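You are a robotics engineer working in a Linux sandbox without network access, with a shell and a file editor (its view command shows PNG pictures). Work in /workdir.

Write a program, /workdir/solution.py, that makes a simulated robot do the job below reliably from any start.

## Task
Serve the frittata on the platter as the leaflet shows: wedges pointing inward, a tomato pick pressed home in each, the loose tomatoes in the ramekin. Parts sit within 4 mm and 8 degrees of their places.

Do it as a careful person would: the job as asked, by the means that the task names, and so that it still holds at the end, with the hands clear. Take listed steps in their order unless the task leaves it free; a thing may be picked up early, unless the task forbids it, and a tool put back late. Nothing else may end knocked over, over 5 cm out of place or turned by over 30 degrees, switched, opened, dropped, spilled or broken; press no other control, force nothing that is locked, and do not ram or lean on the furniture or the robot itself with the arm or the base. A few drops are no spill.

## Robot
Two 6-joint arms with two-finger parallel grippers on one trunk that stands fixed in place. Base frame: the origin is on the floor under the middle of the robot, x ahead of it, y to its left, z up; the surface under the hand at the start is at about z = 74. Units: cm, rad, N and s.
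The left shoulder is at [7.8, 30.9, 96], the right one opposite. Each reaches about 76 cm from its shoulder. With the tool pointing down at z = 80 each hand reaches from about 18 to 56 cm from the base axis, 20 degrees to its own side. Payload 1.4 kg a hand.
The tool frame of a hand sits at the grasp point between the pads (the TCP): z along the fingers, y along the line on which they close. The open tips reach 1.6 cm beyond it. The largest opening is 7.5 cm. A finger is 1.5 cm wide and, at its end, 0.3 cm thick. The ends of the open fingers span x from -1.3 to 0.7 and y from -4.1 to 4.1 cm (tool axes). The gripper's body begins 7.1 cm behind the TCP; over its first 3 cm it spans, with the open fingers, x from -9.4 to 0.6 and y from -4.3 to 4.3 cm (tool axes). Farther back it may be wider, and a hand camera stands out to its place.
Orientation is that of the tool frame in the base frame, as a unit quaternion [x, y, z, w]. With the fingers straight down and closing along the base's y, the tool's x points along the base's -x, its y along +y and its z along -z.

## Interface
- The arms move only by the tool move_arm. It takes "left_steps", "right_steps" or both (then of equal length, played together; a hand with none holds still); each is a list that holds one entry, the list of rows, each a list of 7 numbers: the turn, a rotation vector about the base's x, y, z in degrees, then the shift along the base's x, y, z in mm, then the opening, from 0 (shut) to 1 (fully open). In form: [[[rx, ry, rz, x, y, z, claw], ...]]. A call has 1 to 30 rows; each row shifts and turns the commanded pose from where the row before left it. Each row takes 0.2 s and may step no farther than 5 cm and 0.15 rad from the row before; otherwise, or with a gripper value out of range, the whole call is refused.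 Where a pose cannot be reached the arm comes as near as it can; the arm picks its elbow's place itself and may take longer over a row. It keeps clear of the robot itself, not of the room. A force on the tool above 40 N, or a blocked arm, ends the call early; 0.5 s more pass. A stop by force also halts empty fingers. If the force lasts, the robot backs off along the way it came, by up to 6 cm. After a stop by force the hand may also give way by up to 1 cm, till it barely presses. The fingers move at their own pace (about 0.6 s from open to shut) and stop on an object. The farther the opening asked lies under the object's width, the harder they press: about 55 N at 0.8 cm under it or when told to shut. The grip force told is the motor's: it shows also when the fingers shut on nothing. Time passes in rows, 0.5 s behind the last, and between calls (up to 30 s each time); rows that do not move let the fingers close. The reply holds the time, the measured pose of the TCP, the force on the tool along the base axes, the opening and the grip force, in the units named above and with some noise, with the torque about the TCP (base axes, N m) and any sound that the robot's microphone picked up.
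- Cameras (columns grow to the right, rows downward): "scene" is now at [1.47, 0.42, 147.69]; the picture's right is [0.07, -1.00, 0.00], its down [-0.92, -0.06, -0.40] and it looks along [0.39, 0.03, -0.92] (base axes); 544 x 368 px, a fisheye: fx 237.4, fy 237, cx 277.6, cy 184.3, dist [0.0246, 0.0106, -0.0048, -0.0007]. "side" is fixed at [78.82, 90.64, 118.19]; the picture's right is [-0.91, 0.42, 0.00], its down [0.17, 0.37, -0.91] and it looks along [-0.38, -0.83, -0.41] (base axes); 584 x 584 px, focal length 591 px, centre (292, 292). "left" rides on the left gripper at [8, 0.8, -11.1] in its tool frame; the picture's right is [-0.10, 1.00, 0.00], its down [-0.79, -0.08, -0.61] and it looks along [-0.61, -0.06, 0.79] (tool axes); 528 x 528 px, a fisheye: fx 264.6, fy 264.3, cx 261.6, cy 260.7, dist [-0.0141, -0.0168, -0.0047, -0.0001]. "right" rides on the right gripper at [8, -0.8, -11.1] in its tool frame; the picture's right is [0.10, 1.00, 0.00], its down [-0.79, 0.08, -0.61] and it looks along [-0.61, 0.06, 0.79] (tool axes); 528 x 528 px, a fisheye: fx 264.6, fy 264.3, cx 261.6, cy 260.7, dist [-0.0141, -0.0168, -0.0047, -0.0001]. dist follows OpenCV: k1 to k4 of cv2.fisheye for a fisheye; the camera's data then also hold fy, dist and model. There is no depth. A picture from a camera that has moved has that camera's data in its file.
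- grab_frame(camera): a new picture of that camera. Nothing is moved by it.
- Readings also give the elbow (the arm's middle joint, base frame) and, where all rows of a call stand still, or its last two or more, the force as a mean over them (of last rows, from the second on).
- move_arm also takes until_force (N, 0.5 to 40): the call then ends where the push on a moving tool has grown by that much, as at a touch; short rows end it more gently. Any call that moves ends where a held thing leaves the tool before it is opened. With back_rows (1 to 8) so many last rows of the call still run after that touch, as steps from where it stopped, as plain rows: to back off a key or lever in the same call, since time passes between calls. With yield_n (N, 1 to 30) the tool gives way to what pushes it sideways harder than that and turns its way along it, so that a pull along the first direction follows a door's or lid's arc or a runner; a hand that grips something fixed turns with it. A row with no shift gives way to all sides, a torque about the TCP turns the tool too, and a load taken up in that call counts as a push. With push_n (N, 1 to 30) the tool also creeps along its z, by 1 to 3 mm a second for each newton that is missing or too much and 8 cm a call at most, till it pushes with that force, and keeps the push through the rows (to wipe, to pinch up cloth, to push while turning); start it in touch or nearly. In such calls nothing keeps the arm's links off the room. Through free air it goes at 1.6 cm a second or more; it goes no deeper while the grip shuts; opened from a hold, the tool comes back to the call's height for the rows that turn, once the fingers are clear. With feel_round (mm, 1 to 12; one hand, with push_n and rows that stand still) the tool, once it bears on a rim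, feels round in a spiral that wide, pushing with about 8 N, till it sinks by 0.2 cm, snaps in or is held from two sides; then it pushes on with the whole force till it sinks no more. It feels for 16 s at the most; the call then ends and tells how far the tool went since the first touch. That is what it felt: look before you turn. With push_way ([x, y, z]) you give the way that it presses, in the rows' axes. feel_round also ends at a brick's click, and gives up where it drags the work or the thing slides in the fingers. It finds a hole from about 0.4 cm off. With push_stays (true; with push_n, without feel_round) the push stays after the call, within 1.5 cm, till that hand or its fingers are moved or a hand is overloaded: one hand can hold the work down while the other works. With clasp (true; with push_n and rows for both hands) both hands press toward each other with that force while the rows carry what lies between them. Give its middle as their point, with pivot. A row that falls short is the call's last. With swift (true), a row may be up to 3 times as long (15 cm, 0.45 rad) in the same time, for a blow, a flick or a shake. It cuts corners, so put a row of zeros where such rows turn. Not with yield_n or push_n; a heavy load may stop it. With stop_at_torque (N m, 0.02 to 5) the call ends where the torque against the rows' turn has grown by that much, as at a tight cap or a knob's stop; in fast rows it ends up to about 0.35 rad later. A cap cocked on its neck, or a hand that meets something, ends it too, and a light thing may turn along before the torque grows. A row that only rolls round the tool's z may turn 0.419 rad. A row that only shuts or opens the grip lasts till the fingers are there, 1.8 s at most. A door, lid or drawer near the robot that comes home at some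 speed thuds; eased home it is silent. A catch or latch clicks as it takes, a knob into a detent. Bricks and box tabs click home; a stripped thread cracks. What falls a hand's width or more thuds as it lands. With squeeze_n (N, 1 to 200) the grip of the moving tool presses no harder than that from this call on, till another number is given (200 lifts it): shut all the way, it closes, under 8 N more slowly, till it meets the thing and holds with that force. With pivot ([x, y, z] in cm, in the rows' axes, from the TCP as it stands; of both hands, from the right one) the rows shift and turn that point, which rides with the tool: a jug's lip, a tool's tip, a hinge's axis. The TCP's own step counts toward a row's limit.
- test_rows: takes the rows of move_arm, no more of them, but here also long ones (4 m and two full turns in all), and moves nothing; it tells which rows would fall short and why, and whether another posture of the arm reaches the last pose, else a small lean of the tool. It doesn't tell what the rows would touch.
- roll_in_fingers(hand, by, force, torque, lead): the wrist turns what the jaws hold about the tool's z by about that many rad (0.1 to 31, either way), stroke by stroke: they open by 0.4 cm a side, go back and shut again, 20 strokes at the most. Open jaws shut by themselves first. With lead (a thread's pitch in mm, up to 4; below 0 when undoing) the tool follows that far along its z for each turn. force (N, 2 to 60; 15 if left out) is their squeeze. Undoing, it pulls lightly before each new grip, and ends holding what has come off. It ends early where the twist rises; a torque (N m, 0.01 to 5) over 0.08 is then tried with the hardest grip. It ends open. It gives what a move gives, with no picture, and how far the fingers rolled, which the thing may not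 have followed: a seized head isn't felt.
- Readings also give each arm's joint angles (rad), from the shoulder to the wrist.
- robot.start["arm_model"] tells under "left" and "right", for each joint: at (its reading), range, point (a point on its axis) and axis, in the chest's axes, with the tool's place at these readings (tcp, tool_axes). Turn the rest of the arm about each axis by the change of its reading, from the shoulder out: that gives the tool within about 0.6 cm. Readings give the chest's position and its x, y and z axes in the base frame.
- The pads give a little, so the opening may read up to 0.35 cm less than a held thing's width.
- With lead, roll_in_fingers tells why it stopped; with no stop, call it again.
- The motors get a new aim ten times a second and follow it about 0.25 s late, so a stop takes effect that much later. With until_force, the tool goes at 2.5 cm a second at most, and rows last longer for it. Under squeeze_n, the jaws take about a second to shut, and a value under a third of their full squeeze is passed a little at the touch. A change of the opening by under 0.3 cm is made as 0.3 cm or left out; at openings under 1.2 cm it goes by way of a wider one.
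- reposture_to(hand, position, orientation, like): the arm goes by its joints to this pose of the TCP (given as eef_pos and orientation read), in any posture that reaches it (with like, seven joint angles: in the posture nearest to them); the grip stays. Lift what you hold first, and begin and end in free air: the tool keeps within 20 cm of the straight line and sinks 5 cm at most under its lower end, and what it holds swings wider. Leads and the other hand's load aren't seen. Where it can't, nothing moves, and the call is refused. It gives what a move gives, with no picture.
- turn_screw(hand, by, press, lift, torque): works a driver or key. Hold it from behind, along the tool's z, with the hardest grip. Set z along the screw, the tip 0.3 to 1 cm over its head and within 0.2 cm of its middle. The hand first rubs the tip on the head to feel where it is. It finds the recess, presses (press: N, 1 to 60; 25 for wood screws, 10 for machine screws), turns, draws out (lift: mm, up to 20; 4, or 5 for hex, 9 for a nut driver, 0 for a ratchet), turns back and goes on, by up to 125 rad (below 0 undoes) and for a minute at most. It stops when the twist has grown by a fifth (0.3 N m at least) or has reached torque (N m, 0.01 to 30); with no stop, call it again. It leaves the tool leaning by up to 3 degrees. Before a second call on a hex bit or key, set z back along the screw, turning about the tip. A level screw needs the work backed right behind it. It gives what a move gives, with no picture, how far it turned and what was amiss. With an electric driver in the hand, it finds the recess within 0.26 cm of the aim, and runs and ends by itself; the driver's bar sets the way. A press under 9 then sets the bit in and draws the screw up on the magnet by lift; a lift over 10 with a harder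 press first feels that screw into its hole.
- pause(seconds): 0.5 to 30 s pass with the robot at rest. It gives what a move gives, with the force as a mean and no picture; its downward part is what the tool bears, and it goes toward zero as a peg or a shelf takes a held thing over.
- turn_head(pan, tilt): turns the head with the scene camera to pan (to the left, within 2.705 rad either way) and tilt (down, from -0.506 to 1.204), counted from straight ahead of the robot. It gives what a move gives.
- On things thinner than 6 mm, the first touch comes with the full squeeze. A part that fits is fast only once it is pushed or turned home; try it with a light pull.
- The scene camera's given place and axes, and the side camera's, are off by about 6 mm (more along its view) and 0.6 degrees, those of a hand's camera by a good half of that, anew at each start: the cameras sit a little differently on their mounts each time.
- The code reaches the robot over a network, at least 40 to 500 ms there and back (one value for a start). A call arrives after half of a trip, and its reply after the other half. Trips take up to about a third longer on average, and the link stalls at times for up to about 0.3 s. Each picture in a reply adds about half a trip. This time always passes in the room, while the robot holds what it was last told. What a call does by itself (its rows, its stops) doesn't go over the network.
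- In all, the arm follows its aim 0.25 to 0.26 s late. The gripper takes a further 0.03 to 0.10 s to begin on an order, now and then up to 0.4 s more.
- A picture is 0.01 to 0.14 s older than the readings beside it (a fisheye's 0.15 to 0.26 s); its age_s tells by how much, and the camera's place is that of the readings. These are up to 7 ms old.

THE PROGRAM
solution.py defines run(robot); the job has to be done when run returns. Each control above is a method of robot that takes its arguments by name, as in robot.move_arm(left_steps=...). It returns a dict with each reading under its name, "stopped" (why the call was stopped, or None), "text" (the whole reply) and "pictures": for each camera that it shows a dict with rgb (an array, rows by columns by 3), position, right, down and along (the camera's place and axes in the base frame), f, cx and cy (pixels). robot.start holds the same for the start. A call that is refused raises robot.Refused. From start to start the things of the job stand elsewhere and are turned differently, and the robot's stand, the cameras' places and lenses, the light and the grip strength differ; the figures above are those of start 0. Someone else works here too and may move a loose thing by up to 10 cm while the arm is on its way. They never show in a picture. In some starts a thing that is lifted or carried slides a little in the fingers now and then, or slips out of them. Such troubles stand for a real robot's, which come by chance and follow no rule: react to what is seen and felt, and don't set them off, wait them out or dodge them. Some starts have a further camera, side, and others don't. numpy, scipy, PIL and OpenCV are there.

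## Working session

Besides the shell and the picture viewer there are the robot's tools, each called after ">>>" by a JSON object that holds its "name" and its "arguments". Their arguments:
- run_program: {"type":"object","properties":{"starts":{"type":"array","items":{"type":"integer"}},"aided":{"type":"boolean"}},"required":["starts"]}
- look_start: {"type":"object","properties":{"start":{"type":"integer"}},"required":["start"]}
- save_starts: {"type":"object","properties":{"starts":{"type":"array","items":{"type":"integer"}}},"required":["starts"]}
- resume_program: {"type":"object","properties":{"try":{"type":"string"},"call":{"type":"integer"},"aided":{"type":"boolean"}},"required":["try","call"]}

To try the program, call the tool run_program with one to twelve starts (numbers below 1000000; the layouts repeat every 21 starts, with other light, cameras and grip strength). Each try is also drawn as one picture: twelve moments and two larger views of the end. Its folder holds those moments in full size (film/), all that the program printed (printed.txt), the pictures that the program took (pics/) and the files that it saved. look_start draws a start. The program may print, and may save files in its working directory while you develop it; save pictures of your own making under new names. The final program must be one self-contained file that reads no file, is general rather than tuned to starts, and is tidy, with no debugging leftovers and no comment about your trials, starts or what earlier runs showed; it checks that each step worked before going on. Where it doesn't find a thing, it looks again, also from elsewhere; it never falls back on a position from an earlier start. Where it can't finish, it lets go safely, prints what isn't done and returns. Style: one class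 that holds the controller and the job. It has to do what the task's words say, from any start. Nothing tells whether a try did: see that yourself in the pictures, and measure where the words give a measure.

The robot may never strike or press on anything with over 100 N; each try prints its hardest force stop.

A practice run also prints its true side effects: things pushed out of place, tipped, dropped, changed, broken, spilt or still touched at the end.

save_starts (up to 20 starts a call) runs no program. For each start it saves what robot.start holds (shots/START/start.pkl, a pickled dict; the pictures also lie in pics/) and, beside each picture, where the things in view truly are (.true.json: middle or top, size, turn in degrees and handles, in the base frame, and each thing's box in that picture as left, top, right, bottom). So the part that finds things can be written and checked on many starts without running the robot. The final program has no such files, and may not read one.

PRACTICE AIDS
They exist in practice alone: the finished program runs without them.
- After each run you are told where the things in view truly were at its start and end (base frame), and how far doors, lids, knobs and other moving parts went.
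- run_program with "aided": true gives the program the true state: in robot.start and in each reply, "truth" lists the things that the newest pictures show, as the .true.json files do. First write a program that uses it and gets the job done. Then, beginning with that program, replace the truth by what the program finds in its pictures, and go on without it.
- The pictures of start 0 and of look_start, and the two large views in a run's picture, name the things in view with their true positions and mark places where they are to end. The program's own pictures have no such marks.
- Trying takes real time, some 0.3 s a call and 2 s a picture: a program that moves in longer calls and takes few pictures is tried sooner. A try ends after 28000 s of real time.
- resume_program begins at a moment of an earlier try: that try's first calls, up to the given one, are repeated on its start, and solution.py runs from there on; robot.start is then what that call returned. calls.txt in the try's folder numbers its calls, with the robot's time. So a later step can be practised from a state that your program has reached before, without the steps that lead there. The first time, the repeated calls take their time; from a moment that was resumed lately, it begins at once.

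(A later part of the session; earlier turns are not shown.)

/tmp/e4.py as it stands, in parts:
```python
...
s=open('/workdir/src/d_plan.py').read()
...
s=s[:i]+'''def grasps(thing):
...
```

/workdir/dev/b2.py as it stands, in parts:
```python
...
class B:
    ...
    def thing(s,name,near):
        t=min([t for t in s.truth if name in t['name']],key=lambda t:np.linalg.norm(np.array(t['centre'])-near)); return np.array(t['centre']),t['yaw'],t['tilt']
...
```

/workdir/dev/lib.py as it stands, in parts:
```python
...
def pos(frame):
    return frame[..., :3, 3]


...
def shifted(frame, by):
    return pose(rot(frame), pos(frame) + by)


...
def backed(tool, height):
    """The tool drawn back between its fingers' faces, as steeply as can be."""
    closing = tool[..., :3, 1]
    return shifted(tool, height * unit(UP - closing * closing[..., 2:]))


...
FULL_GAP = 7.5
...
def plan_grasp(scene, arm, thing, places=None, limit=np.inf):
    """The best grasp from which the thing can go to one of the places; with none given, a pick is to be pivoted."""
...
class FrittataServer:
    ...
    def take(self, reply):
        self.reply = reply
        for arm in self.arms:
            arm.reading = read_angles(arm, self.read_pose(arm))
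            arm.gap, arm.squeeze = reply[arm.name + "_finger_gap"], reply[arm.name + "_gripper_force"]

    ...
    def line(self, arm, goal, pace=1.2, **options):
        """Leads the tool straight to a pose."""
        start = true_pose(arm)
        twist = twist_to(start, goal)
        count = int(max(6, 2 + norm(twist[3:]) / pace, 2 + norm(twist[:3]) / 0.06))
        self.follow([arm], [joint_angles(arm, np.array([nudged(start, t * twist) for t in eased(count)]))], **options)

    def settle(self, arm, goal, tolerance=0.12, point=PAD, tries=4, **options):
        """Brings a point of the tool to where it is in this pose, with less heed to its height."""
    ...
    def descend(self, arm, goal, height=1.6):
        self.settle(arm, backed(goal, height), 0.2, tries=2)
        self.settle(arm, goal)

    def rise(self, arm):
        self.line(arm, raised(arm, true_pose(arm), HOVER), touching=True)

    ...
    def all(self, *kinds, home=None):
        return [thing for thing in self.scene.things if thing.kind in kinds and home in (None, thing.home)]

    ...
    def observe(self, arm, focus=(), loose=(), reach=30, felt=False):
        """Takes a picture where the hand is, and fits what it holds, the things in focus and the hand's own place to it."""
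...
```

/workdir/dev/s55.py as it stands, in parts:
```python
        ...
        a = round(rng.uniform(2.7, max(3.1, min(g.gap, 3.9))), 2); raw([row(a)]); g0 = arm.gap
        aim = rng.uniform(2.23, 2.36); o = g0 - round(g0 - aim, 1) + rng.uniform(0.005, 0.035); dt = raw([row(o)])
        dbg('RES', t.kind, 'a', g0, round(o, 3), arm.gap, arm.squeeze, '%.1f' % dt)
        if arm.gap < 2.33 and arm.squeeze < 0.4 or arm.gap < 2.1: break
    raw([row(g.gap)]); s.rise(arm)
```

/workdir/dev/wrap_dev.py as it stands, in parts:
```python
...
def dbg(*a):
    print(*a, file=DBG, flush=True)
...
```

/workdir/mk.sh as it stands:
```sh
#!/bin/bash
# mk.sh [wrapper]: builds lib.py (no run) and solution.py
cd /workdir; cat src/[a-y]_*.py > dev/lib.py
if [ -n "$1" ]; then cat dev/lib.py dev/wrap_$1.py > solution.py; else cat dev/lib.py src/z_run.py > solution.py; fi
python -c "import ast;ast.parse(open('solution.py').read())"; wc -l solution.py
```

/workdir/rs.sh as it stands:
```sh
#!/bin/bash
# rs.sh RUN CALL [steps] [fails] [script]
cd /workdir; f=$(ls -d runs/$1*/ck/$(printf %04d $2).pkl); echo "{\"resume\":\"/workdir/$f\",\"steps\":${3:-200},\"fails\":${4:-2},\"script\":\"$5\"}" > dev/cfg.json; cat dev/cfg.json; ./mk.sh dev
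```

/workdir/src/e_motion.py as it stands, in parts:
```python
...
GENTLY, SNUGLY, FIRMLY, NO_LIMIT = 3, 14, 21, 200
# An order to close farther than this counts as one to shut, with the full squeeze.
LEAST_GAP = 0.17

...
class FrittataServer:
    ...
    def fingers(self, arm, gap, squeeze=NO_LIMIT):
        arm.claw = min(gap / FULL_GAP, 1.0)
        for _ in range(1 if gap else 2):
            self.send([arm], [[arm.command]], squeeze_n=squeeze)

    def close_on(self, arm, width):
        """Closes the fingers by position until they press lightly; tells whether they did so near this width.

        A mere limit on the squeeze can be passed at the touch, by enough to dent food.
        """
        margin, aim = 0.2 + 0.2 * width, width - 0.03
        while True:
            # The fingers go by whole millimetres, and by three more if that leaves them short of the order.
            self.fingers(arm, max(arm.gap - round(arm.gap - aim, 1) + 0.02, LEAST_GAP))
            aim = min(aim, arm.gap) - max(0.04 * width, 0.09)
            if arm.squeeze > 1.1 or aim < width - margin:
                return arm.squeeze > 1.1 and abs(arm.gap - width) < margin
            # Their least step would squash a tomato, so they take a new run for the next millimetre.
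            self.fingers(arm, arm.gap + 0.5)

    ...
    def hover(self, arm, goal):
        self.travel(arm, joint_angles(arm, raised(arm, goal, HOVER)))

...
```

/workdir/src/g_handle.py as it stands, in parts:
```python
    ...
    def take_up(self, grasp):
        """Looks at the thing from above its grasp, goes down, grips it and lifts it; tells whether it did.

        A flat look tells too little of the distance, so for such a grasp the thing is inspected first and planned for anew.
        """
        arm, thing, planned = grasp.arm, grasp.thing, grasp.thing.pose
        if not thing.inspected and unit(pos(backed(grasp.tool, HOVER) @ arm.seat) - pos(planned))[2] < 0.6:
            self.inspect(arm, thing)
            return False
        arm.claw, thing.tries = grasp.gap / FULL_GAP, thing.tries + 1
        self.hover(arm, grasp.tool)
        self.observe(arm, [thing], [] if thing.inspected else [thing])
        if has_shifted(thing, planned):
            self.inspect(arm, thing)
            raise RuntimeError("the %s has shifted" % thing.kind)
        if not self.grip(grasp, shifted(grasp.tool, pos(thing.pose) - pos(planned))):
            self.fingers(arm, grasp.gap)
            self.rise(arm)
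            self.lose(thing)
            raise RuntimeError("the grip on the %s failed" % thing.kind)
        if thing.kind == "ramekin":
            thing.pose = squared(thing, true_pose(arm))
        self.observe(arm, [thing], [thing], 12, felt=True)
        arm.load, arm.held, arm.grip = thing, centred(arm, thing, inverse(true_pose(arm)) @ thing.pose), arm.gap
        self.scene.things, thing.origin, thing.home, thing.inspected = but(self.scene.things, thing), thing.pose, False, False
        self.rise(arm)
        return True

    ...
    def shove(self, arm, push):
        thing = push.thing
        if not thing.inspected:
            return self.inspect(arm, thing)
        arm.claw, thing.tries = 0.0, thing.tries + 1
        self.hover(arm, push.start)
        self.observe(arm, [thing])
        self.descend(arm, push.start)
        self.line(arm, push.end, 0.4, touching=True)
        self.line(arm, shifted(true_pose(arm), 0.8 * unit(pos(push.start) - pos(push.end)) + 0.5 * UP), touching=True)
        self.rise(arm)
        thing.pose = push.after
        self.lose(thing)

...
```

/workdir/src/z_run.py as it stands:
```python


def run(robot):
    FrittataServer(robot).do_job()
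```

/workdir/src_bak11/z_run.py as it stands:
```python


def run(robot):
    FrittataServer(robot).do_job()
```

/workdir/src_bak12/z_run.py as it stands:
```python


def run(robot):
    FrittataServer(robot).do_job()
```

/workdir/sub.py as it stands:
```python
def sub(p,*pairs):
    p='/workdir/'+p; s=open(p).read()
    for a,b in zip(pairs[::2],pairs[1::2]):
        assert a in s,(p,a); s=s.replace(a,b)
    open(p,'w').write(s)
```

```bash
cd /workdir; python - <<'EOF'
import numpy as np
R=np.array([list(map(float,l.split()[1:])) for l in open('runs/064_start5/dbg.txt') if l.startswith('AIR')])
for a in sorted(set(R[:,0])):
    print(a,' '.join('%.0f:%+.0f%s'%(r[1]*1e3,(r[4]-r[3])*1e3,'' if r[5]<1.35 else '(%.1f)'%r[5]) for r in R[R[:,0]==a]))
EOF
```

```text
2.3 26:-26 26:-26 29:-29 29:-29 32:-32 32:-32 35:-35 35:-35 38:-38 38:-38 41:-41 41:-41 44:-44 44:-44 47:-47 47:-47 50:-50 50:-50 53:+47 53:+47 56:+44 56:+44 59:+41 59:+41 62:+38 62:+38 65:+35 65:+35 68:+32 68:+32
3.7 26:-26 26:-26 29:-29 29:-29 32:-32 32:-32 35:-35 35:-35 38:-38 38:-38 41:-41 41:-41 44:-44 44:-44 47:+53 47:+53 50:+50 50:+50 53:+47 53:+47 56:+44 56:+44 59:+41 59:+41 62:+38 62:+38 65:+35 65:+35 68:+32 68:+32
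5.0 26:-26 26:-26 29:-29 29:-29 32:-32 32:-32 35:-35 35:-35 38:-38 38:-38 41:-41 41:-41 44:-44 44:-44 47:-47 47:-47 50:-50 50:-50 53:+47 53:+47 56:+44 56:+44 59:+41 59:+41 62:+38 62:+38(1.4) 65:+35 65:+35 68:+32 68:+32
6.6 26:-26 26:-26 29:-29 29:-29 32:-32 32:-32 35:-35 35:-35 38:-38 38:-38 41:-41 41:-41 44:-44 44:-44 47:-47 47:-47 50:+50 50:+50 53:+47 53:+47 56:+44 56:+44 59:+41 59:+41 62:+38 62:+38 65:+35 65:+35 68:+32 68:+32
```

```bash
cd /workdir; sed -e 's/aim = rng.uniform(2.23, 2.36); o = g0 - round(g0 - aim, 1) + rng.uniform(0.005, 0.035)/aim = rng.uniform(2.25, 2.32); o = g0 - round(g0 - aim, 1) + 0.042/' -e 's/if arm.gap < 2.33 and/if arm.gap < 2.35 and/' dev/s55.py > dev/s57.py; grep -n "0.042" dev/s57.py | cut -c1-60; grep -n "2\.3\|TOMATO" src/*.py | head -20
echo '{"steps":70,"fails":10,"script":"/workdir/dev/s57.py"}' > dev/cfg.json; ./mk.sh dev
```

```text
16:        aim = rng.uniform(2.25, 2.32); o = g0 - round(g0 
src/a_geometry.py:313:WEDGE_OUTLINE = np.array([[(-4.32, 0.05), (-4.18, 0.235), (3.85, 2.485), (4.02, 2.39), (4.27, 1.2), (4.36, 0)],
src/a_geometry.py:314:                          [(-4.23, 0.01), (-4.13, 0.15), (3.8, 2.4), (3.94, 2.34), (4.18, 1.2), (4.27, 0)]])
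src/b_wfind.py:19:    "holder": ((2.3,), (0,), YAWS[:18]), "tray": ((0.5,), (0,), YAWS[:18]),
src/d_plan.py:96:        along, rise, spare, flip, skew, bank, tilt = grid([0.6, 1.4, 2.3, CORNERS], [0, 0.4], [1.4, 2.3], FLIPS, deg([-10, 0, 10]), banks[1:-1], TILTS)
src/d_plan.py:105:        seats, widths, costs = pose(np.eye(3), at + rise[:, None] * UP), 2.3, (bank / 0.4) ** 2 + (rise / 0.25) ** 2
src/d_plan.py:109:        along, shallow, widths, costs = np.array([[0, 0, 2.3, 0], [0.3, 0, 2.3, 0.3], [0.2, 1, 2.3, 4], [-0.6, 0, 2.62, 2]])[spot].T
2482 solution.py
```

>>> {"name": "run_program", "arguments": {"starts": [28,30,35,39], "aided": true}}

```text
start 28: the program ran to its end; ended at 1163 s after 1041 calls; force stops 0; side effects: fp tomato0 broken; picture: runs/065_start28/film.png
truly, at the start (base frame, cm): serving platter middle [56.7, 2.2, 74.8], turned -89.0 degrees; salad ramekin middle [73.6, -24.0, 75.7], turned -45.0 degrees; salad tomato middle [26.1, -14.7, 75.2], turned 135.0 degrees; salad tomato middle [61.1, -40.3, 75.2], turned -101.0 degrees; salad tomato middle [56.3, -38.2, 75.2], turned 57.0 degrees; salad tomato middle [27.7, -22.7, 75.2], turned -67.0 degrees; frittata wedge middle [44.4, 24.1, 76.5], turned 12.0 degrees; frittata wedge middle [47.9, 31.6, 76.5], turned 1.0 degrees; frittata wedge middle [35.2, 8.6, 75.3], turned 97.0 degrees; frittata wedge middle [60.4, 45.3, 76.1], turned 95.0 degrees; frittata wedge middle [68.9, 34.7, 75.7], turned 103.0 degrees; frittata wedge middle [57.7, 31.5, 76.5], turned 98.0 degrees; tomato pick middle [35.8, -40.6, 75.2], turned 123.0 degrees; tomato pick middle [29.7, -33.1, 75.2], turned -115.0 degrees; tomato pick middle [36.7, -7.1, 75.2], turned -49.0 degrees; tomato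 pick middle [47.7, -27.5, 75.2], turned -30.0 degrees
truly, at the end (base frame, cm): serving platter middle [56.7, 2.2, 74.8], turned -89.0 degrees; salad ramekin middle [73.6, -24.0, 75.7], turned -45.0 degrees; salad tomato middle [26.1, -14.7, 75.0], turned 135.0 degrees; salad tomato middle [61.2, -40.1, 75.2], turned -101.0 degrees; salad tomato middle [56.3, -38.2, 75.2], turned 57.0 degrees; salad tomato middle [27.7, -22.7, 75.2], turned -67.0 degrees; frittata wedge middle [44.4, 24.1, 76.5], turned 12.0 degrees; frittata wedge middle [47.9, 31.6, 76.5], turned 1.0 degrees; frittata wedge middle [35.2, 8.6, 75.3], turned 97.0 degrees; frittata wedge middle [60.4, 45.3, 76.1], turned 95.0 degrees; frittata wedge middle [68.9, 34.7, 75.7], turned 103.0 degrees; frittata wedge middle [57.7, 31.5, 76.5], turned 98.0 degrees; tomato pick middle [35.8, -40.6, 75.2], turned 123.0 degrees; tomato pick middle [29.7, -33.1, 75.2], turned -115.0 degrees; tomato pick middle [36.7, -7.1, 75.2], turned -49.0 degrees; tomato pick middle [47.7, -27.5, 75.2], turned -30.0 degrees
calls 1041 [0, 0, 0] 0 real 916

start 30: the program ran to its end; ended at 1212 s after 859 calls; force stops 0; side effects: fp tomato2 broken; fp tomato3 broken; picture: runs/065_start30/film.png
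truly, at the start (base frame, cm): serving platter middle [57.6, 2.3, 74.8], turned -90.0 degrees; salad ramekin middle [66.0, -19.8, 75.7], turned -97.0 degrees; salad tomato middle [37.9, -25.2, 75.2], turned 88.0 degrees; salad tomato middle [57.6, -42.0, 75.2], turned -28.0 degrees; salad tomato middle [39.4, -7.8, 75.2], turned 35.0 degrees; salad tomato middle [24.1, -28.0, 75.2], turned -171.0 degrees; frittata wedge middle [34.9, 17.6, 75.3], turned -108.0 degrees; frittata wedge middle [41.8, 33.2, 76.5], turned -146.0 degrees; frittata wedge middle [34.6, 1.8, 75.3], turned -101.0 degrees; frittata wedge middle [53.2, 47.4, 76.3], turned 18.0 degrees; frittata wedge middle [61.8, 30.2, 76.5], turned -20.0 degrees; frittata wedge middle [65.3, 40.0, 76.7], turned 25.0 degrees; tomato pick middle [36.4, -16.3, 75.2], turned -137.0 degrees; tomato pick middle [32.0, -31.8, 75.2], turned -177.0 degrees; tomato pick middle [41.0, -43.9, 75.2], turned -152.0 degrees; tomato pick middle [60.6, -30.6, 75.2], turned 89.0 degrees
truly, at the end (base frame, cm): serving platter middle [57.6, 2.3, 74.8], turned -90.0 degrees; salad ramekin middle [66.0, -19.8, 75.7], turned -97.0 degrees; salad tomato middle [37.9, -25.1, 75.2], turned 87.0 degrees; salad tomato middle [57.5, -41.9, 75.2], turned -28.0 degrees; salad tomato middle [39.3, -7.9, 75.1], turned 35.0 degrees; salad tomato middle [24.1, -28.1, 75.1], turned -171.0 degrees; frittata wedge middle [34.9, 17.6, 75.3], turned -108.0 degrees; frittata wedge middle [41.8, 33.2, 76.5], turned -146.0 degrees; frittata wedge middle [34.6, 1.8, 75.3], turned -101.0 degrees; frittata wedge middle [53.2, 47.4, 76.3], turned 18.0 degrees; frittata wedge middle [61.8, 30.2, 76.5], turned -20.0 degrees; frittata wedge middle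 [65.3, 40.0, 76.7], turned 25.0 degrees; tomato pick middle [36.4, -16.3, 75.2], turned -137.0 degrees; tomato pick middle [32.0, -31.8, 75.2], turned -177.0 degrees; tomato pick middle [41.0, -43.9, 75.2], turned -152.0 degrees; tomato pick middle [60.6, -30.6, 75.2], turned 89.0 degrees
calls 859 [0, 0, 0] 0 real 925

start 35: the program ran to its end; ended at 385 s after 183 calls; force stops 0; side effects: fp tomato0 broken; fp tomato1 broken; fp tomato2 broken; fp tomato3 broken; picture: runs/065_start35/film.png
truly, at the start (base frame, cm): serving platter middle [56.5, -4.0, 74.8], turned -90.0 degrees; salad ramekin middle [65.9, -27.2, 75.7], turned -92.0 degrees; salad tomato middle [58.6, -40.3, 75.2], turned 179.0 degrees; salad tomato middle [25.7, -38.7, 75.2], turned 178.0 degrees; salad tomato middle [27.9, -25.3, 75.2], turned -99.0 degrees; salad tomato middle [36.7, -18.5, 75.2], turned 8.0 degrees; frittata wedge middle [38.8, 37.8, 75.4], turned 21.0 degrees; frittata wedge middle [50.4, 37.0, 76.5], turned 105.0 degrees; frittata wedge middle [39.4, 19.0, 75.7], turned -73.0 degrees; frittata wedge middle [61.0, 43.3, 75.3], turned -97.0 degrees; frittata wedge middle [52.6, 26.0, 76.5], turned 27.0 degrees; frittata wedge middle [68.5, 14.2, 75.7], turned -149.0 degrees; tomato pick middle [43.6, -29.5, 75.8], turned 71.0 degrees; tomato pick middle [56.0, -46.6, 75.2], turned -156.0 degrees; tomato pick middle [40.0, -41.9, 75.2], turned -81.0 degrees; tomato pick middle [63.7, -36.4, 75.2], turned -172.0 degrees
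truly, at the end (base frame, cm): serving platter middle [56.5, -4.0, 74.8], turned -90.0 degrees; salad ramekin middle [65.9, -27.2, 75.7], turned -92.0 degrees; salad tomato middle [58.7, -40.3, 75.1], turned 179.0 degrees; salad tomato middle [25.8, -38.7, 75.0], turned 177.0 degrees; salad tomato middle [28.0, -25.3, 75.0], turned -99.0 degrees; salad tomato middle [36.8, -18.5, 75.1], turned 8.0 degrees; frittata wedge middle [38.8, 37.8, 75.4], turned 21.0 degrees; frittata wedge middle [50.4, 37.0, 76.5], turned 105.0 degrees; frittata wedge middle [39.4, 19.0, 75.7], turned -73.0 degrees; frittata wedge middle [61.0, 43.3, 75.3], turned -97.0 degrees; frittata wedge middle [52.6, 26.0, 76.5], turned 27.0 degrees; frittata wedge middle [68.5, 14.2, 75.7], turned -149.0 degrees; tomato pick middle [43.6, -29.5, 75.8], turned 71.0 degrees; tomato pick middle [56.0, -46.6, 75.2], turned -156.0 degrees; tomato pick middle [40.0, -41.9, 75.2], turned -81.0 degrees; tomato pick middle [63.7, -36.4, 75.2], turned -172.0 degrees
calls 183 [0, 0, 0] 0 real 368

start 39: the program ran to its end; ended at 777 s after 589 calls; force stops 0; side effects: fp tomato0 broken; fp tomato1 broken; fp tomato3 broken; picture: runs/065_start39/film.png
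truly, at the start (base frame, cm): serving platter middle [56.5, 1.0, 74.8], turned -90.0 degrees; salad ramekin middle [68.8, -23.0, 75.7], turned -91.0 degrees; salad tomato middle [36.9, -35.8, 75.2], turned -111.0 degrees; salad tomato middle [29.2, -19.8, 75.2], turned 104.0 degrees; salad tomato middle [76.4, -23.9, 75.2], turned 176.0 degrees; salad tomato middle [34.7, -14.5, 75.2], turned 100.0 degrees; frittata wedge middle [44.9, 40.5, 76.5], turned -99.0 degrees; frittata wedge middle [34.8, 18.4, 75.3], turned 12.0 degrees; frittata wedge middle [42.5, 28.7, 76.5], turned -41.0 degrees; frittata wedge middle [60.4, 45.8, 75.3], turned -153.0 degrees; frittata wedge middle [54.9, 30.9, 76.5], turned 91.0 degrees; frittata wedge middle [60.4, 22.0, 76.5], turned 180.0 degrees; tomato pick middle [55.1, -38.1, 75.2], turned -97.0 degrees; tomato pick middle [64.7, -35.3, 75.2], turned -121.0 degrees; tomato pick middle [48.2, -43.4, 75.2], turned 14.0 degrees; tomato pick middle [35.7, -1.2, 75.2], turned 166.0 degrees
truly, at the end (base frame, cm): serving platter middle [56.5, 1.0, 74.8], turned -90.0 degrees; salad ramekin middle [68.2, -23.8, 75.7], turned -101.0 degrees; salad tomato middle [36.8, -35.9, 75.0], turned -111.0 degrees; salad tomato middle [29.2, -19.8, 75.0], turned 104.0 degrees; salad tomato middle [76.3, -23.8, 75.2], turned 176.0 degrees; salad tomato middle [34.7, -14.4, 75.1], turned 100.0 degrees; frittata wedge middle [44.9, 40.5, 76.5], turned -99.0 degrees; frittata wedge middle [34.8, 18.4, 75.3], turned 12.0 degrees; frittata wedge middle [42.5, 28.7, 76.5], turned -41.0 degrees; frittata wedge middle [60.4, 45.8, 75.3], turned -153.0 degrees; frittata wedge middle [54.9, 30.9, 76.5], turned 91.0 degrees; frittata wedge middle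 [60.4, 22.0, 76.5], turned 180.0 degrees; tomato pick middle [55.1, -38.1, 75.2], turned -97.0 degrees; tomato pick middle [64.7, -35.3, 75.2], turned -121.0 degrees; tomato pick middle [48.2, -43.4, 75.2], turned 14.0 degrees; tomato pick middle [35.7, -1.2, 75.2], turned 166.0 degrees
calls 589 [0, 0, 0] 0 real 671
```

```bash
cd /workdir; cat > dev/gs5.py <<'EOF'
import glob,sys,numpy as np
A=[]
for f in sorted(glob.glob('/workdir/runs/%s_*/dbg.txt'%sys.argv[1])):
    G=[]
    for l in open(f):
        if l.startswith('NEW'): G.append([])
        if l.startswith('RES'): G[-1].append(list(map(float,l.split()[3:]))); A.append(G[-1][-1])
    print(f.split('/')[-2][9:],[len(g) for g in G],'maxF',sorted(r[3] for g in G for r in g)[-5:])
    for g in G:
        if len(g)<int(sys.argv[2]): print('     ',' | '.join('%.2f>%.3f %.2f/%.1f t%.1f'%tuple(r) for r in g[-3:]))
A=np.array(A)
for lo in np.arange(2.18,2.5,.02):
    m=(A[:,1]>=lo)&(A[:,1]<lo+.02)
    if m.any(): print('%.2f'%lo,m.sum(),'extra',(A[m,3]>6).sum(),'F',np.percentile(A[m,3],[5,50,95]).round(1),'res',np.percentile(A[m,2]-A[m,1],[0,5,50,95,100]).round(3),'t>1.45',((A[m,4]>1.45)&(A[m,4]<3)).sum(),'t>3',(A[m,4]>3).sum())
EOF
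python dev/gs5.py 065 130
```

```text
28 [130, 90, 130, 130] maxF [7.2, 7.2, 7.3, 7.6, 7.9]
      3.50>2.342 2.33/2.0 t0.8 | 3.44>2.382 2.39/0.1 t1.6 | 2.79>2.332 2.29/0.1 t0.9
30 [21, 130, 111, 130] maxF [7.7, 7.7, 7.9, 8.0, 8.0]
      3.87>2.312 2.24/7.0 t1.4 | 3.84>2.382 2.43/0.0 t1.9 | 3.23>2.372 2.34/0.1 t1.3
      3.84>2.382 2.43/0.5 t5.7 | 3.84>2.282 2.30/3.6 t1.3 | 2.82>2.362 2.34/0.1 t1.7
35 [1, 13, 1, 37] maxF [7.2, 7.3, 8.9, 22.5, 23.2]
      3.12>2.362 1.80/22.5 t1.2
      3.80>2.342 2.32/1.7 t1.4 | 3.44>2.382 2.40/0.2 t2.0 | 3.80>2.342 2.32/0.0 t1.3
      3.12>2.362 1.80/23.2 t1.1
      2.72>2.362 2.24/5.8 t1.7 | 2.84>2.382 2.40/0.0 t2.0 | 3.08>2.322 2.28/0.0 t1.3
39 [54, 48, 22, 130] maxF [8.1, 8.2, 8.3, 8.4, 8.5]
      3.20>2.342 2.34/2.0 t1.0 | 3.84>2.382 2.43/0.0 t1.7 | 3.42>2.362 2.34/0.1 t1.0
      3.58>2.322 2.34/2.1 t1.0 | 3.74>2.382 2.43/0.0 t5.7 | 3.04>2.382 2.34/0.0 t1.7
      3.20>2.342 2.34/2.1 t1.0 | 3.84>2.382 2.40/0.0 t1.7 | 3.39>2.332 2.30/0.1 t1.1
2.24 17 extra 2 F [3.1 3.6 7.2] res [-0.042 -0.042  0.038  0.04   0.048] t>1.45 0 t>3 0
2.26 99 extra 29 F [2.7 3.5 8. ] res [-0.092 -0.082  0.018  0.038  0.038] t>1.45 1 t>3 0
2.28 201 extra 56 F [2.3 3.1 7.4] res [-0.102 -0.092  0.008  0.038  0.038] t>1.45 3 t>3 0
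2.30 135 extra 40 F [2.  2.7 7.1] res [-0.102 -0.092 -0.002  0.028  0.038] t>1.45 5 t>3 0
2.32 175 extra 33 F [1.5 2.2 6.6] res [-0.122 -0.112 -0.002  0.018  0.018] t>1.45 6 t>3 0
2.34 206 extra 8 F [1.2 1.8 6. ] res [-0.142 -0.122 -0.012  0.018  0.018] t>1.45 1 t>3 0
2.36 205 extra 5 F [0.9 1.6 5.9] res [-0.562 -0.15  -0.012  0.008  0.008] t>1.45 6 t>3 0
2.38 125 extra 0 F [0.  1.1 4.2] res [-0.172 -0.122 -0.012  0.056  0.058] t>1.45 9 t>3 16
2.40 15 extra 0 F [0.1 0.8 1.2] res [-0.042 -0.042 -0.012  0.058  0.058] t>1.45 0 t>3 1
```

```bash
cd /workdir; cat > dev/s56.py <<'EOF'
arm = s.right
def raw(rows, sq=200):
    c = s.robot.clock; s.take(s.robot.move_arm(**{arm.name + '_steps': [rows]}, squeeze_n=sq)); arm.claw = rows[-1][6]; return s.robot.clock - c
def row(gap, dz=0.0): return [0, 0, 0, 0, 0, dz, min(gap / FULL_GAP, 1)]
for a in (3.9, 3.8, 3.7, 3.6):
    for off in (0.026, 0.032, 0.038, 0.044, 0.048, 0.052, 0.056, 0.062, 0.068, 0.074):
        raw([row(7.5)]); g00 = arm.gap; raw([row(a)]); g0 = arm.gap
        o = 2.3 + off; dt = raw([row(o)])
        dbg('AIR', a, '%.3f' % off, g0, '%.3f' % o, arm.gap, '%.1f' % dt, g00)
for a in (3.9, 3.8):
    for off in (0.026, 0.032, 0.038, 0.044, 0.048, 0.052, 0.056, 0.062, 0.068, 0.074):
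        raw([row(0)]); g00 = arm.gap; raw([row(a)]); g0 = arm.gap
        o = 2.3 + off; dt = raw([row(o)])
        dbg('AIR', -a, '%.3f' % off, g0, '%.3f' % o, arm.gap, '%.1f' % dt, g00)
EOF
ls runs/051_start35/ck | head -3; ./rs.sh 051_start35 48 1 1 /workdir/dev/s56.py
```

```text
0048.pkl
0063.pkl
0083.pkl
{"resume":"/workdir/runs/051_start35/ck/0048.pkl","steps":1,"fails":1,"script":"/workdir/dev/s56.py"}
2482 solution.py
```

>>> {"name": "resume_program", "arguments": {"try": "051_start35", "call": 48, "aided": true}}

```text
start 35: the program ran to its end; ended at 370 s after 180 calls; force stops 0; side effects: none; picture: runs/066_start35/film.png
truly, at the start (base frame, cm): serving platter middle [56.5, -4.0, 74.8], turned -90.0 degrees; salad ramekin middle [65.9, -27.2, 75.7], turned -92.0 degrees; salad tomato middle [58.6, -40.3, 75.2], turned 179.0 degrees; salad tomato middle [25.7, -38.7, 75.2], turned 178.0 degrees; salad tomato middle [27.9, -25.3, 75.2], turned -99.0 degrees; salad tomato middle [36.7, -18.5, 75.2], turned 8.0 degrees; frittata wedge middle [38.8, 37.8, 75.4], turned 21.0 degrees; frittata wedge middle [50.4, 37.0, 76.5], turned 105.0 degrees; frittata wedge middle [39.4, 19.0, 75.7], turned -73.0 degrees; frittata wedge middle [61.0, 43.3, 75.3], turned -97.0 degrees; frittata wedge middle [52.6, 26.0, 76.5], turned 27.0 degrees; frittata wedge middle [68.5, 14.2, 75.7], turned -149.0 degrees; tomato pick middle [43.6, -29.5, 75.8], turned 71.0 degrees; tomato pick middle [56.0, -46.6, 75.2], turned -156.0 degrees; tomato pick middle [40.0, -41.9, 75.2], turned -81.0 degrees; tomato pick middle [63.7, -36.4, 75.2], turned -172.0 degrees
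truly, at the end (base frame, cm): serving platter middle [56.5, -4.0, 74.8], turned -90.0 degrees; salad ramekin middle [65.9, -27.2, 75.7], turned -92.0 degrees; salad tomato middle [58.6, -40.3, 75.2], turned 179.0 degrees; salad tomato middle [25.7, -38.7, 75.2], turned 178.0 degrees; salad tomato middle [27.9, -25.3, 75.2], turned -99.0 degrees; salad tomato middle [36.7, -18.5, 75.2], turned 8.0 degrees; frittata wedge middle [38.8, 37.8, 75.4], turned 21.0 degrees; frittata wedge middle [50.4, 37.0, 76.5], turned 105.0 degrees; frittata wedge middle [39.4, 19.0, 75.7], turned -73.0 degrees; frittata wedge middle [61.0, 43.3, 75.3], turned -97.0 degrees; frittata wedge middle [52.6, 26.0, 76.5], turned 27.0 degrees; frittata wedge middle [68.5, 14.2, 75.7], turned -149.0 degrees; tomato pick middle [43.6, -29.5, 75.8], turned 71.0 degrees; tomato pick middle [56.0, -46.6, 75.2], turned -156.0 degrees; tomato pick middle [40.0, -41.9, 75.2], turned -81.0 degrees; tomato pick middle [63.7, -36.4, 75.2], turned -172.0 degrees
calls 228 [0, 0, 0] 0 real 130
```

```bash
cd /workdir; python - <<'EOF'
import numpy as np
R=np.array([list(map(float,l.split()[1:])) for l in open('runs/066_start35/dbg.txt') if l.startswith('AIR')])
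for a in sorted(set(R[:,0])):
    print(a,' '.join('%.0f:[%.2f %.2f %.2f]%s'%(r[1]*1e3,r[6],r[2],r[4],'' if r[5]<1.45 else '(%.1f)'%r[5]) for r in R[R[:,0]==a]))
EOF
```

```text
-3.9 26:[0.00 3.92 2.32] 32:[0.00 3.92 2.32] 38:[0.00 3.92 2.32] 44:[0.00 3.92 2.32](1.6) 48:[0.00 3.92 2.32] 52:[0.00 3.92 2.40] 56:[0.00 3.92 2.40] 62:[0.00 3.92 2.40] 68:[0.00 3.92 2.40] 74:[0.00 3.92 2.40]
-3.8 26:[0.00 3.80 2.32] 32:[0.00 3.80 2.32] 38:[0.00 3.80 2.32] 44:[0.00 3.80 2.32] 48:[0.00 3.80 2.32] 52:[0.00 3.80 2.40] 56:[0.00 3.80 2.40] 62:[0.00 3.80 2.40] 68:[0.00 3.80 2.40] 74:[0.00 3.80 2.40]
3.6 26:[7.52 3.60 2.32] 32:[7.44 3.56 2.36] 38:[7.48 3.56 2.36] 44:[7.52 3.60 2.32] 48:[7.52 3.60 2.32] 52:[7.52 3.60 2.40] 56:[7.52 3.60 2.40] 62:[7.44 3.56 2.36] 68:[7.48 3.56 2.36] 74:[7.52 3.60 2.40]
3.7 26:[7.48 3.68 2.28] 32:[7.52 3.68 2.32] 38:[7.44 3.64 2.36] 44:[7.48 3.68 2.40] 48:[7.48 3.68 2.36] 52:[7.52 3.68 2.40] 56:[7.48 3.68 2.40] 62:[7.52 3.68 2.40] 68:[7.52 3.68 2.40] 74:[7.48 3.68 2.40]
3.8 26:[7.52 3.80 2.32] 32:[7.44 3.84 2.36] 38:[7.52 3.80 2.32] 44:[7.44 3.76 2.36] 48:[7.44 3.76 2.36] 52:[7.52 3.80 2.40] 56:[7.52 3.80 2.40] 62:[7.52 3.80 2.40] 68:[7.52 3.80 2.40] 74:[7.52 3.80 2.40]
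3.9 26:[7.52 3.92 2.32] 32:[7.44 3.84 2.36] 38:[7.52 3.92 2.32] 44:[7.52 3.92 2.40] 48:[7.52 3.92 2.32] 52:[7.48 3.88 2.40] 56:[7.44 3.84 2.36] 62:[7.44 3.84 2.36] 68:[7.48 3.88 2.36] 74:[7.52 3.92 2.40]
```

```bash
cd /workdir; ls runs/050_start11; cat runs/050_start11/printed.txt | tail -5; grep -rl "broken\|dent" runs/050_start11/*.txt runs/051_start39/*.txt; python - <<'EOF'
import re,glob,numpy as np
for f in sorted(glob.glob('/workdir/runs/04[5-9]_*/dbg.txt')+glob.glob('/workdir/runs/05[01]_*/dbg.txt')):
    T={int(l.split()[0]):float(l.split()[1]) for l in open(f.replace('dbg','calls')) if l[0].isdigit()}
    kind=None
    for l in open(f):
        m=re.match(r'\[(\d+) .*TAKE (\w+) (\w+) .*gap ([\d.]+)',l)
        if m: kind,gap,k=m[3],float(m[4]),0; continue
        m=re.match(r'\[(\d+) .*fingers ([\d.]+) \(([\d.]+), ([-\d.]+)\)',l)
        if m and kind=='wedge':
            n=int(m[1])
            if n in T and n-1 in T and (float(m[4])>14 or T[n]-T[n-1]>1.65): print(f.split('/')[-2],k,gap,m[2],m[3],m[4],'%.1f'%(T[n]-T[n-1]))
            k+=1
            if float(m[4])>1.1: kind=None
        if 'obs' in l and kind and k: kind=None
EOF
```

```text
calls.txt
ck
dbg.txt
field48.npy
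film
film.png
follow.pkl
ins
obs
ov
pics
printed.txt
solution.py
two
trying again: the hand is not on the rim
trying again: the hand is not on the rim
trying again: the pick is not seen in the hand
the frittata is served
calls 826 [1, 4, 6] 6 real 2044
049_start0 0 6.4 6.70 6.72 0.0 1.8
049_start0 0 6.4 6.62 6.64 0.1 1.8
049_start13 0 5.9 5.47 5.47 0.1 1.7
049_start2 0 6.4 6.10 6.08 0.1 1.7
049_start2 0 6.4 6.66 6.66 0.0 1.7
049_start2 0 6.4 6.59 6.59 0.0 1.7
050_start11 0 6.4 4.98 4.92 48.6 1.0
050_start19 0 6.4 5.00 5.21 15.5 1.4
050_start7 0 6.4 5.03 5.04 2.3 1.7
051_start35 0 5.9 3.60 3.56 9.9 1.9
051_start35 0 4.4 2.46 2.16 40.6 1.4
051_start35 0 6.4 4.98 5.04 1.9 2.0
051_start35 0 6.4 5.02 5.04 0.1 1.9
051_start35 2 6.4 4.78 4.76 0.3 1.7
051_start37 0 6.4 5.03 5.03 2.2 1.8
```

View /workdir/runs/050_start11/film.png

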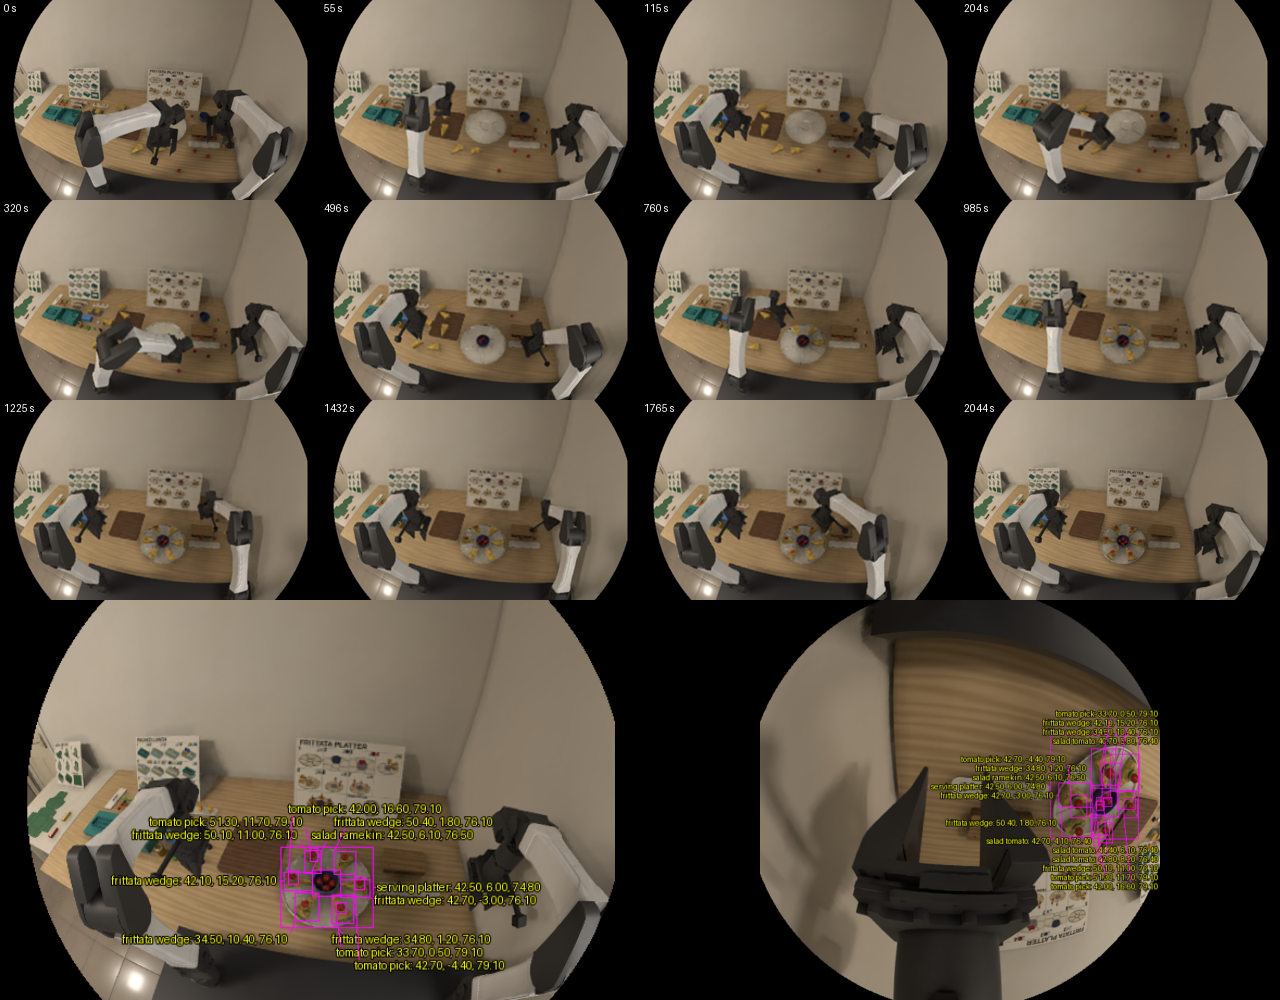

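```bash
cd /workdir; PYTHONPATH=. python - <<'EOF'
from sub import sub
sub('src/e_motion.py', '''        A mere limit on the squeeze can be passed at the touch, by enough to dent food.
        """
        margin, aim = 0.2 + 0.2 * width, width - 0.03
        while True:
            # The fingers go by whole millimetres, and by three more if that leaves them short of the order.
            self.fingers(arm, max(arm.gap - round(arm.gap - aim, 1) + 0.02, LEAST_GAP))
''', '''        A mere limit on the squeeze can be passed at the touch, by enough to dent food. The fingers go by whole
        millimetres, counted from where they were last shut, and press on hard if they end half a millimetre
        short of the order; so the order lies almost that much over the millimetre that is meant.
        """
        margin, aim = 0.2 + 0.2 * width, width - 0.03
        while True:
            self.fingers(arm, max(round(aim, 1), LEAST_GAP) + 0.045)
''', '''# An order to close farther than this counts as one to shut, with the full squeeze.
LEAST_GAP = 0.17''', '''# An order to close farther than this counts as one to shut, with the full squeeze.
LEAST_GAP = 0.2''')
sub('src/g_handle.py', '''        arm.claw, thing.tries = grasp.gap / FULL_GAP, thing.tries + 1
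        self.hover(arm, grasp.tool)
        self.observe(arm, [thing], [] if''', '''        arm.claw, thing.tries = 0.0, thing.tries + 1
        self.hover(arm, grasp.tool)
        self.fingers(arm, grasp.gap)
        self.observe(arm, [thing], [] if''')
EOF
grep -n "LEAST_GAP" src/*.py; sed -n 84,135p src/d_plan.py; grep -h -A8 "TAKE .* ramekin" runs/051_*/dbg.txt | grep fingers | cut -c1-70
```

```text
src/e_motion.py:20:LEAST_GAP = 0.2
src/e_motion.py:153:            self.fingers(arm, max(round(aim, 1), LEAST_GAP) + 0.045)
    at, banks, shallow = pos(thing.pose), deg(np.arange(-32, 33, 8)), 0
    if thing.kind == "ramekin":
        around, spare, flip, skew, bank, tilt = grid(deg(np.arange(0, 360, 15)), [2.2], FLIPS, deg([-30, -15, 0, 15, 30]), 2 * banks[2:-2], TILTS)
        seats = pose(about(2, around) @ about(0, -FLARE), at + 3.8 * polar(around + np.pi / 2) + 2.2 * UP)
        widths, costs = 0.4, (skew / 0.3) ** 2 + (bank / 0.25) ** 2
    elif on_its_side(thing):
        spare, flip, skew, bank, tilt = grid([1.9], FLIPS, deg([-12, 0, 12]), banks[1:-1], TILTS)
        seats = pose(about(2, heading(thing.pose[:3, 2]) + np.pi / 2), apply(thing.pose, [2.1, 0.7 * np.sign(thing.pose[2, 1]), 0]))
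        widths, costs = 2.5, (skew / 0.25) ** 2 + (bank / 0.22) ** 2
    elif thing.kind == "wedge":
        # A wedge is safest between its two corners. Its tapered sides may slide out; there the fingers bear with
        # that edge of theirs which is nearest to the wide end.
        along, rise, spare, flip, skew, bank, tilt = grid([0.6, 1.4, 2.3, CORNERS], [0, 0.4], [1.4, 2.3], FLIPS, deg([-10, 0, 10]), banks[1:-1], TILTS)
        edges = apply(placed(tool_rotation(flip, 0 * bank, tilt), PAD, (rise - 0.1)[:, None] * UP), FINGER_EDGES)
        high, low = (np.where(edges[..., 2] < level, edges[..., 0], -9).max(1) for level in (1.1, 0.1))
        bearing = np.where(along < CORNERS, high, np.mean(edges[..., 0], 1, where=edges[..., 2] < 1.1))
        seats = thing.pose @ pose(np.eye(3), np.c_[along - bearing, 0 * along, rise - 0.1])
        widths = 2.85 + 0.56 * along
        costs = (skew / 0.2) ** 2 + (bank / 0.22) ** 2 + rise + (along < CORNERS) * (2 + (along - 1.4) ** 2 + 2 * (high - low) ** 2)
    elif thing.kind == "tomato":
        rise, shallow, spare, flip, skew, bank, tilt = grid([0, 0.2, 0.35], [0, 1], [0.8, 1.6], FLIPS, deg(np.arange(-90, 90, 10)), banks, TILTS)
        seats, widths, costs = pose(np.eye(3), at + rise[:, None] * UP), 2.3, (bank / 0.4) ** 2 + (rise / 0.25) ** 2
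    else:
        # A pick is taken by its tomato or else by its slice. On the thin stick the fingers would land with their full squeeze.
        spot, rise, spare, flip, skew, bank, tilt = grid(range(4), [0, 0.25], [0.9, 1.7], FLIPS, deg(np.arange(-40, 41, 10)), banks, TILTS)
        along, shallow, widths, costs = np.array([[0, 0, 2.3, 0], [0.3, 0, 2.3, 0.3], [0.2, 1, 2.3, 4], [-0.6, 0, 2.62, 2]])[spot].T
        skew *= 1 + thing.pose[2, 2] ** 2
        seats = pose(about(2, heading(thing.pose[:3, 2])), at + np.outer(along, thing.pose[:3, 2]) + rise[:, None] * UP)
        costs = costs + (bank / 0.4) ** 2
    tools = seats @ placed(tool_rotation(flip + skew, bank, tilt), PAD + np.outer(shallow, FINGERTIP - PAD), np.zeros(3))
    if thing.kind == "pick":
        lift = np.maximum(TABLE + 0.03 - hand_points(tools, widths + spare, HAND[HAND[:, 2] > 1.5])[..., 2].min(1), 0)
        tools, rise = shifted(tools, np.outer(lift, UP)), rise + lift
        held = inverse(tools) @ thing.pose
        costs += (held[:, 1, 2] / 0.25) ** 2 + np.where(rise < 0.55, (rise / 0.25) ** 2, np.inf) + 2 * (along >= 0) * pinches_slice(held)
    return Record(tools=tools, widths=widths + 0 * spare, gaps=widths + spare, costs=costs + 3 * shallow + 0.5 * (tilt - 0.25) ** 2)


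def has_shifted(thing, before):
    """Whether a thing lies so differently that a grasp does not fit any more; a pick's lean does not matter."""
    tilt = 5 * (thing.kind != "pick")
    return norm(twist_to(before, thing.pose) * [tilt, tilt, 5, 1, 1, 1]) > 1.2


def plan_grasp(scene, arm, thing, places=None, limit=np.inf):
    """The best grasp from which the thing can go to one of the places; with none given, a pick is to be pivoted."""
    options = grasps(thing)
    costs = options.costs + entry_strain(arm, options.tools)
    able = costs < limit
    tools, gaps, costs = options.tools[able], options.gaps[able], costs[able]
    holds, ends = inverse(thing.pose) @ tools, tools.copy()
    if places:
[147 359s]   fingers 0.42 (0.43, 51.6)
[149 361s]   fingers 0.00 21 (0.47, 22.2)
[161 432s]   fingers 0.40 (0.45, 4.2)
[163 434s]   fingers 0.00 21 (0.42, 20.9)
[126 333s]   fingers 0.44 (0.45, 2.7)
[128 335s]   fingers 0.00 21 (0.42, 23.0)
[147 410s]   fingers 0.44 (0.45, 2.5)
[149 413s]   fingers 0.00 21 (0.42, 20.5)
[91 270s]   fingers 0.36 (0.44, 9.4)
[93 273s]   fingers 0.00 21 (0.4, 24.5)
[141 402s]   fingers 0.42 (0.46, 4.2)
[143 405s]   fingers 0.00 21 (0.41, 23.6)
[119 312s]   fingers 0.44 (0.45, 3.3)
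[121 315s]   fingers 0.00 21 (0.38, 24.1)
[96 261s]   fingers 0.36 (0.37, 54.0)
[98 263s]   fingers 0.00 21 (0.4, 24.5)
[155 402s]   fingers 0.42 (0.5, 5.4)
[157 404s]   fingers 0.00 21 (0.45, 22.8)
[163 432s]   fingers 0.42 (0.46, 2.6)
[165 435s]   fingers 0.00 21 (0.38, 22.4)
```

```bash
cd /workdir; cat > dev/s58.py <<'EOF'
def raw(rows, sq=200):
    c = s.robot.clock; s.take(s.robot.move_arm(**{arm.name + '_steps': [rows]}, squeeze_n=sq)); arm.claw = rows[-1][6]; return s.robot.clock - c
def row(gap, dz=0.0): return [0, 0, 0, 0, 0, dz, gap / FULL_GAP]
for t in s.all('tomato'):
    gs = [g for g in (plan_grasp(s.scene, a, t) for a in s.arms) if g and g.width <= 2.4 and g.cost < 12]
    if not gs: continue
    g = min(gs, key=lambda g: g.cost); arm = g.arm
    try:
        arm.claw = 0.0; s.hover(arm, g.tool); s.fingers(arm, g.gap); p = g.thing.pose; s.observe(arm, [g.thing], [g.thing]); tool = shifted(g.tool, pos(g.thing.pose) - pos(p)); s.descend(arm, tool)
        dbg('NEW', t.kind, pos(t.pose))
        for i in range(45):
            g0 = arm.gap; dt = raw([row(2.345)])
            dbg('RES', t.kind, 'a', g0, 2.345, arm.gap, arm.squeeze, '%.1f' % dt)
            if arm.squeeze < 0.4 or arm.gap < 2.1: break
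            raw([row(g.gap)]); s.line(arm, backed(tool, 3.5)); raw([row(0)]); raw([row(g.gap)]); s.line(arm, tool); s.settle(arm, tool, 0.2, tries=1)
        raw([row(g.gap)]); s.rise(arm)
    except RuntimeError as e:
        dbg('ERR', e); continue
EOF
echo '{"steps":70,"fails":10,"script":"/workdir/dev/s58.py"}' > dev/cfg.json; ./mk.sh dev
```

```text
2484 solution.py
```

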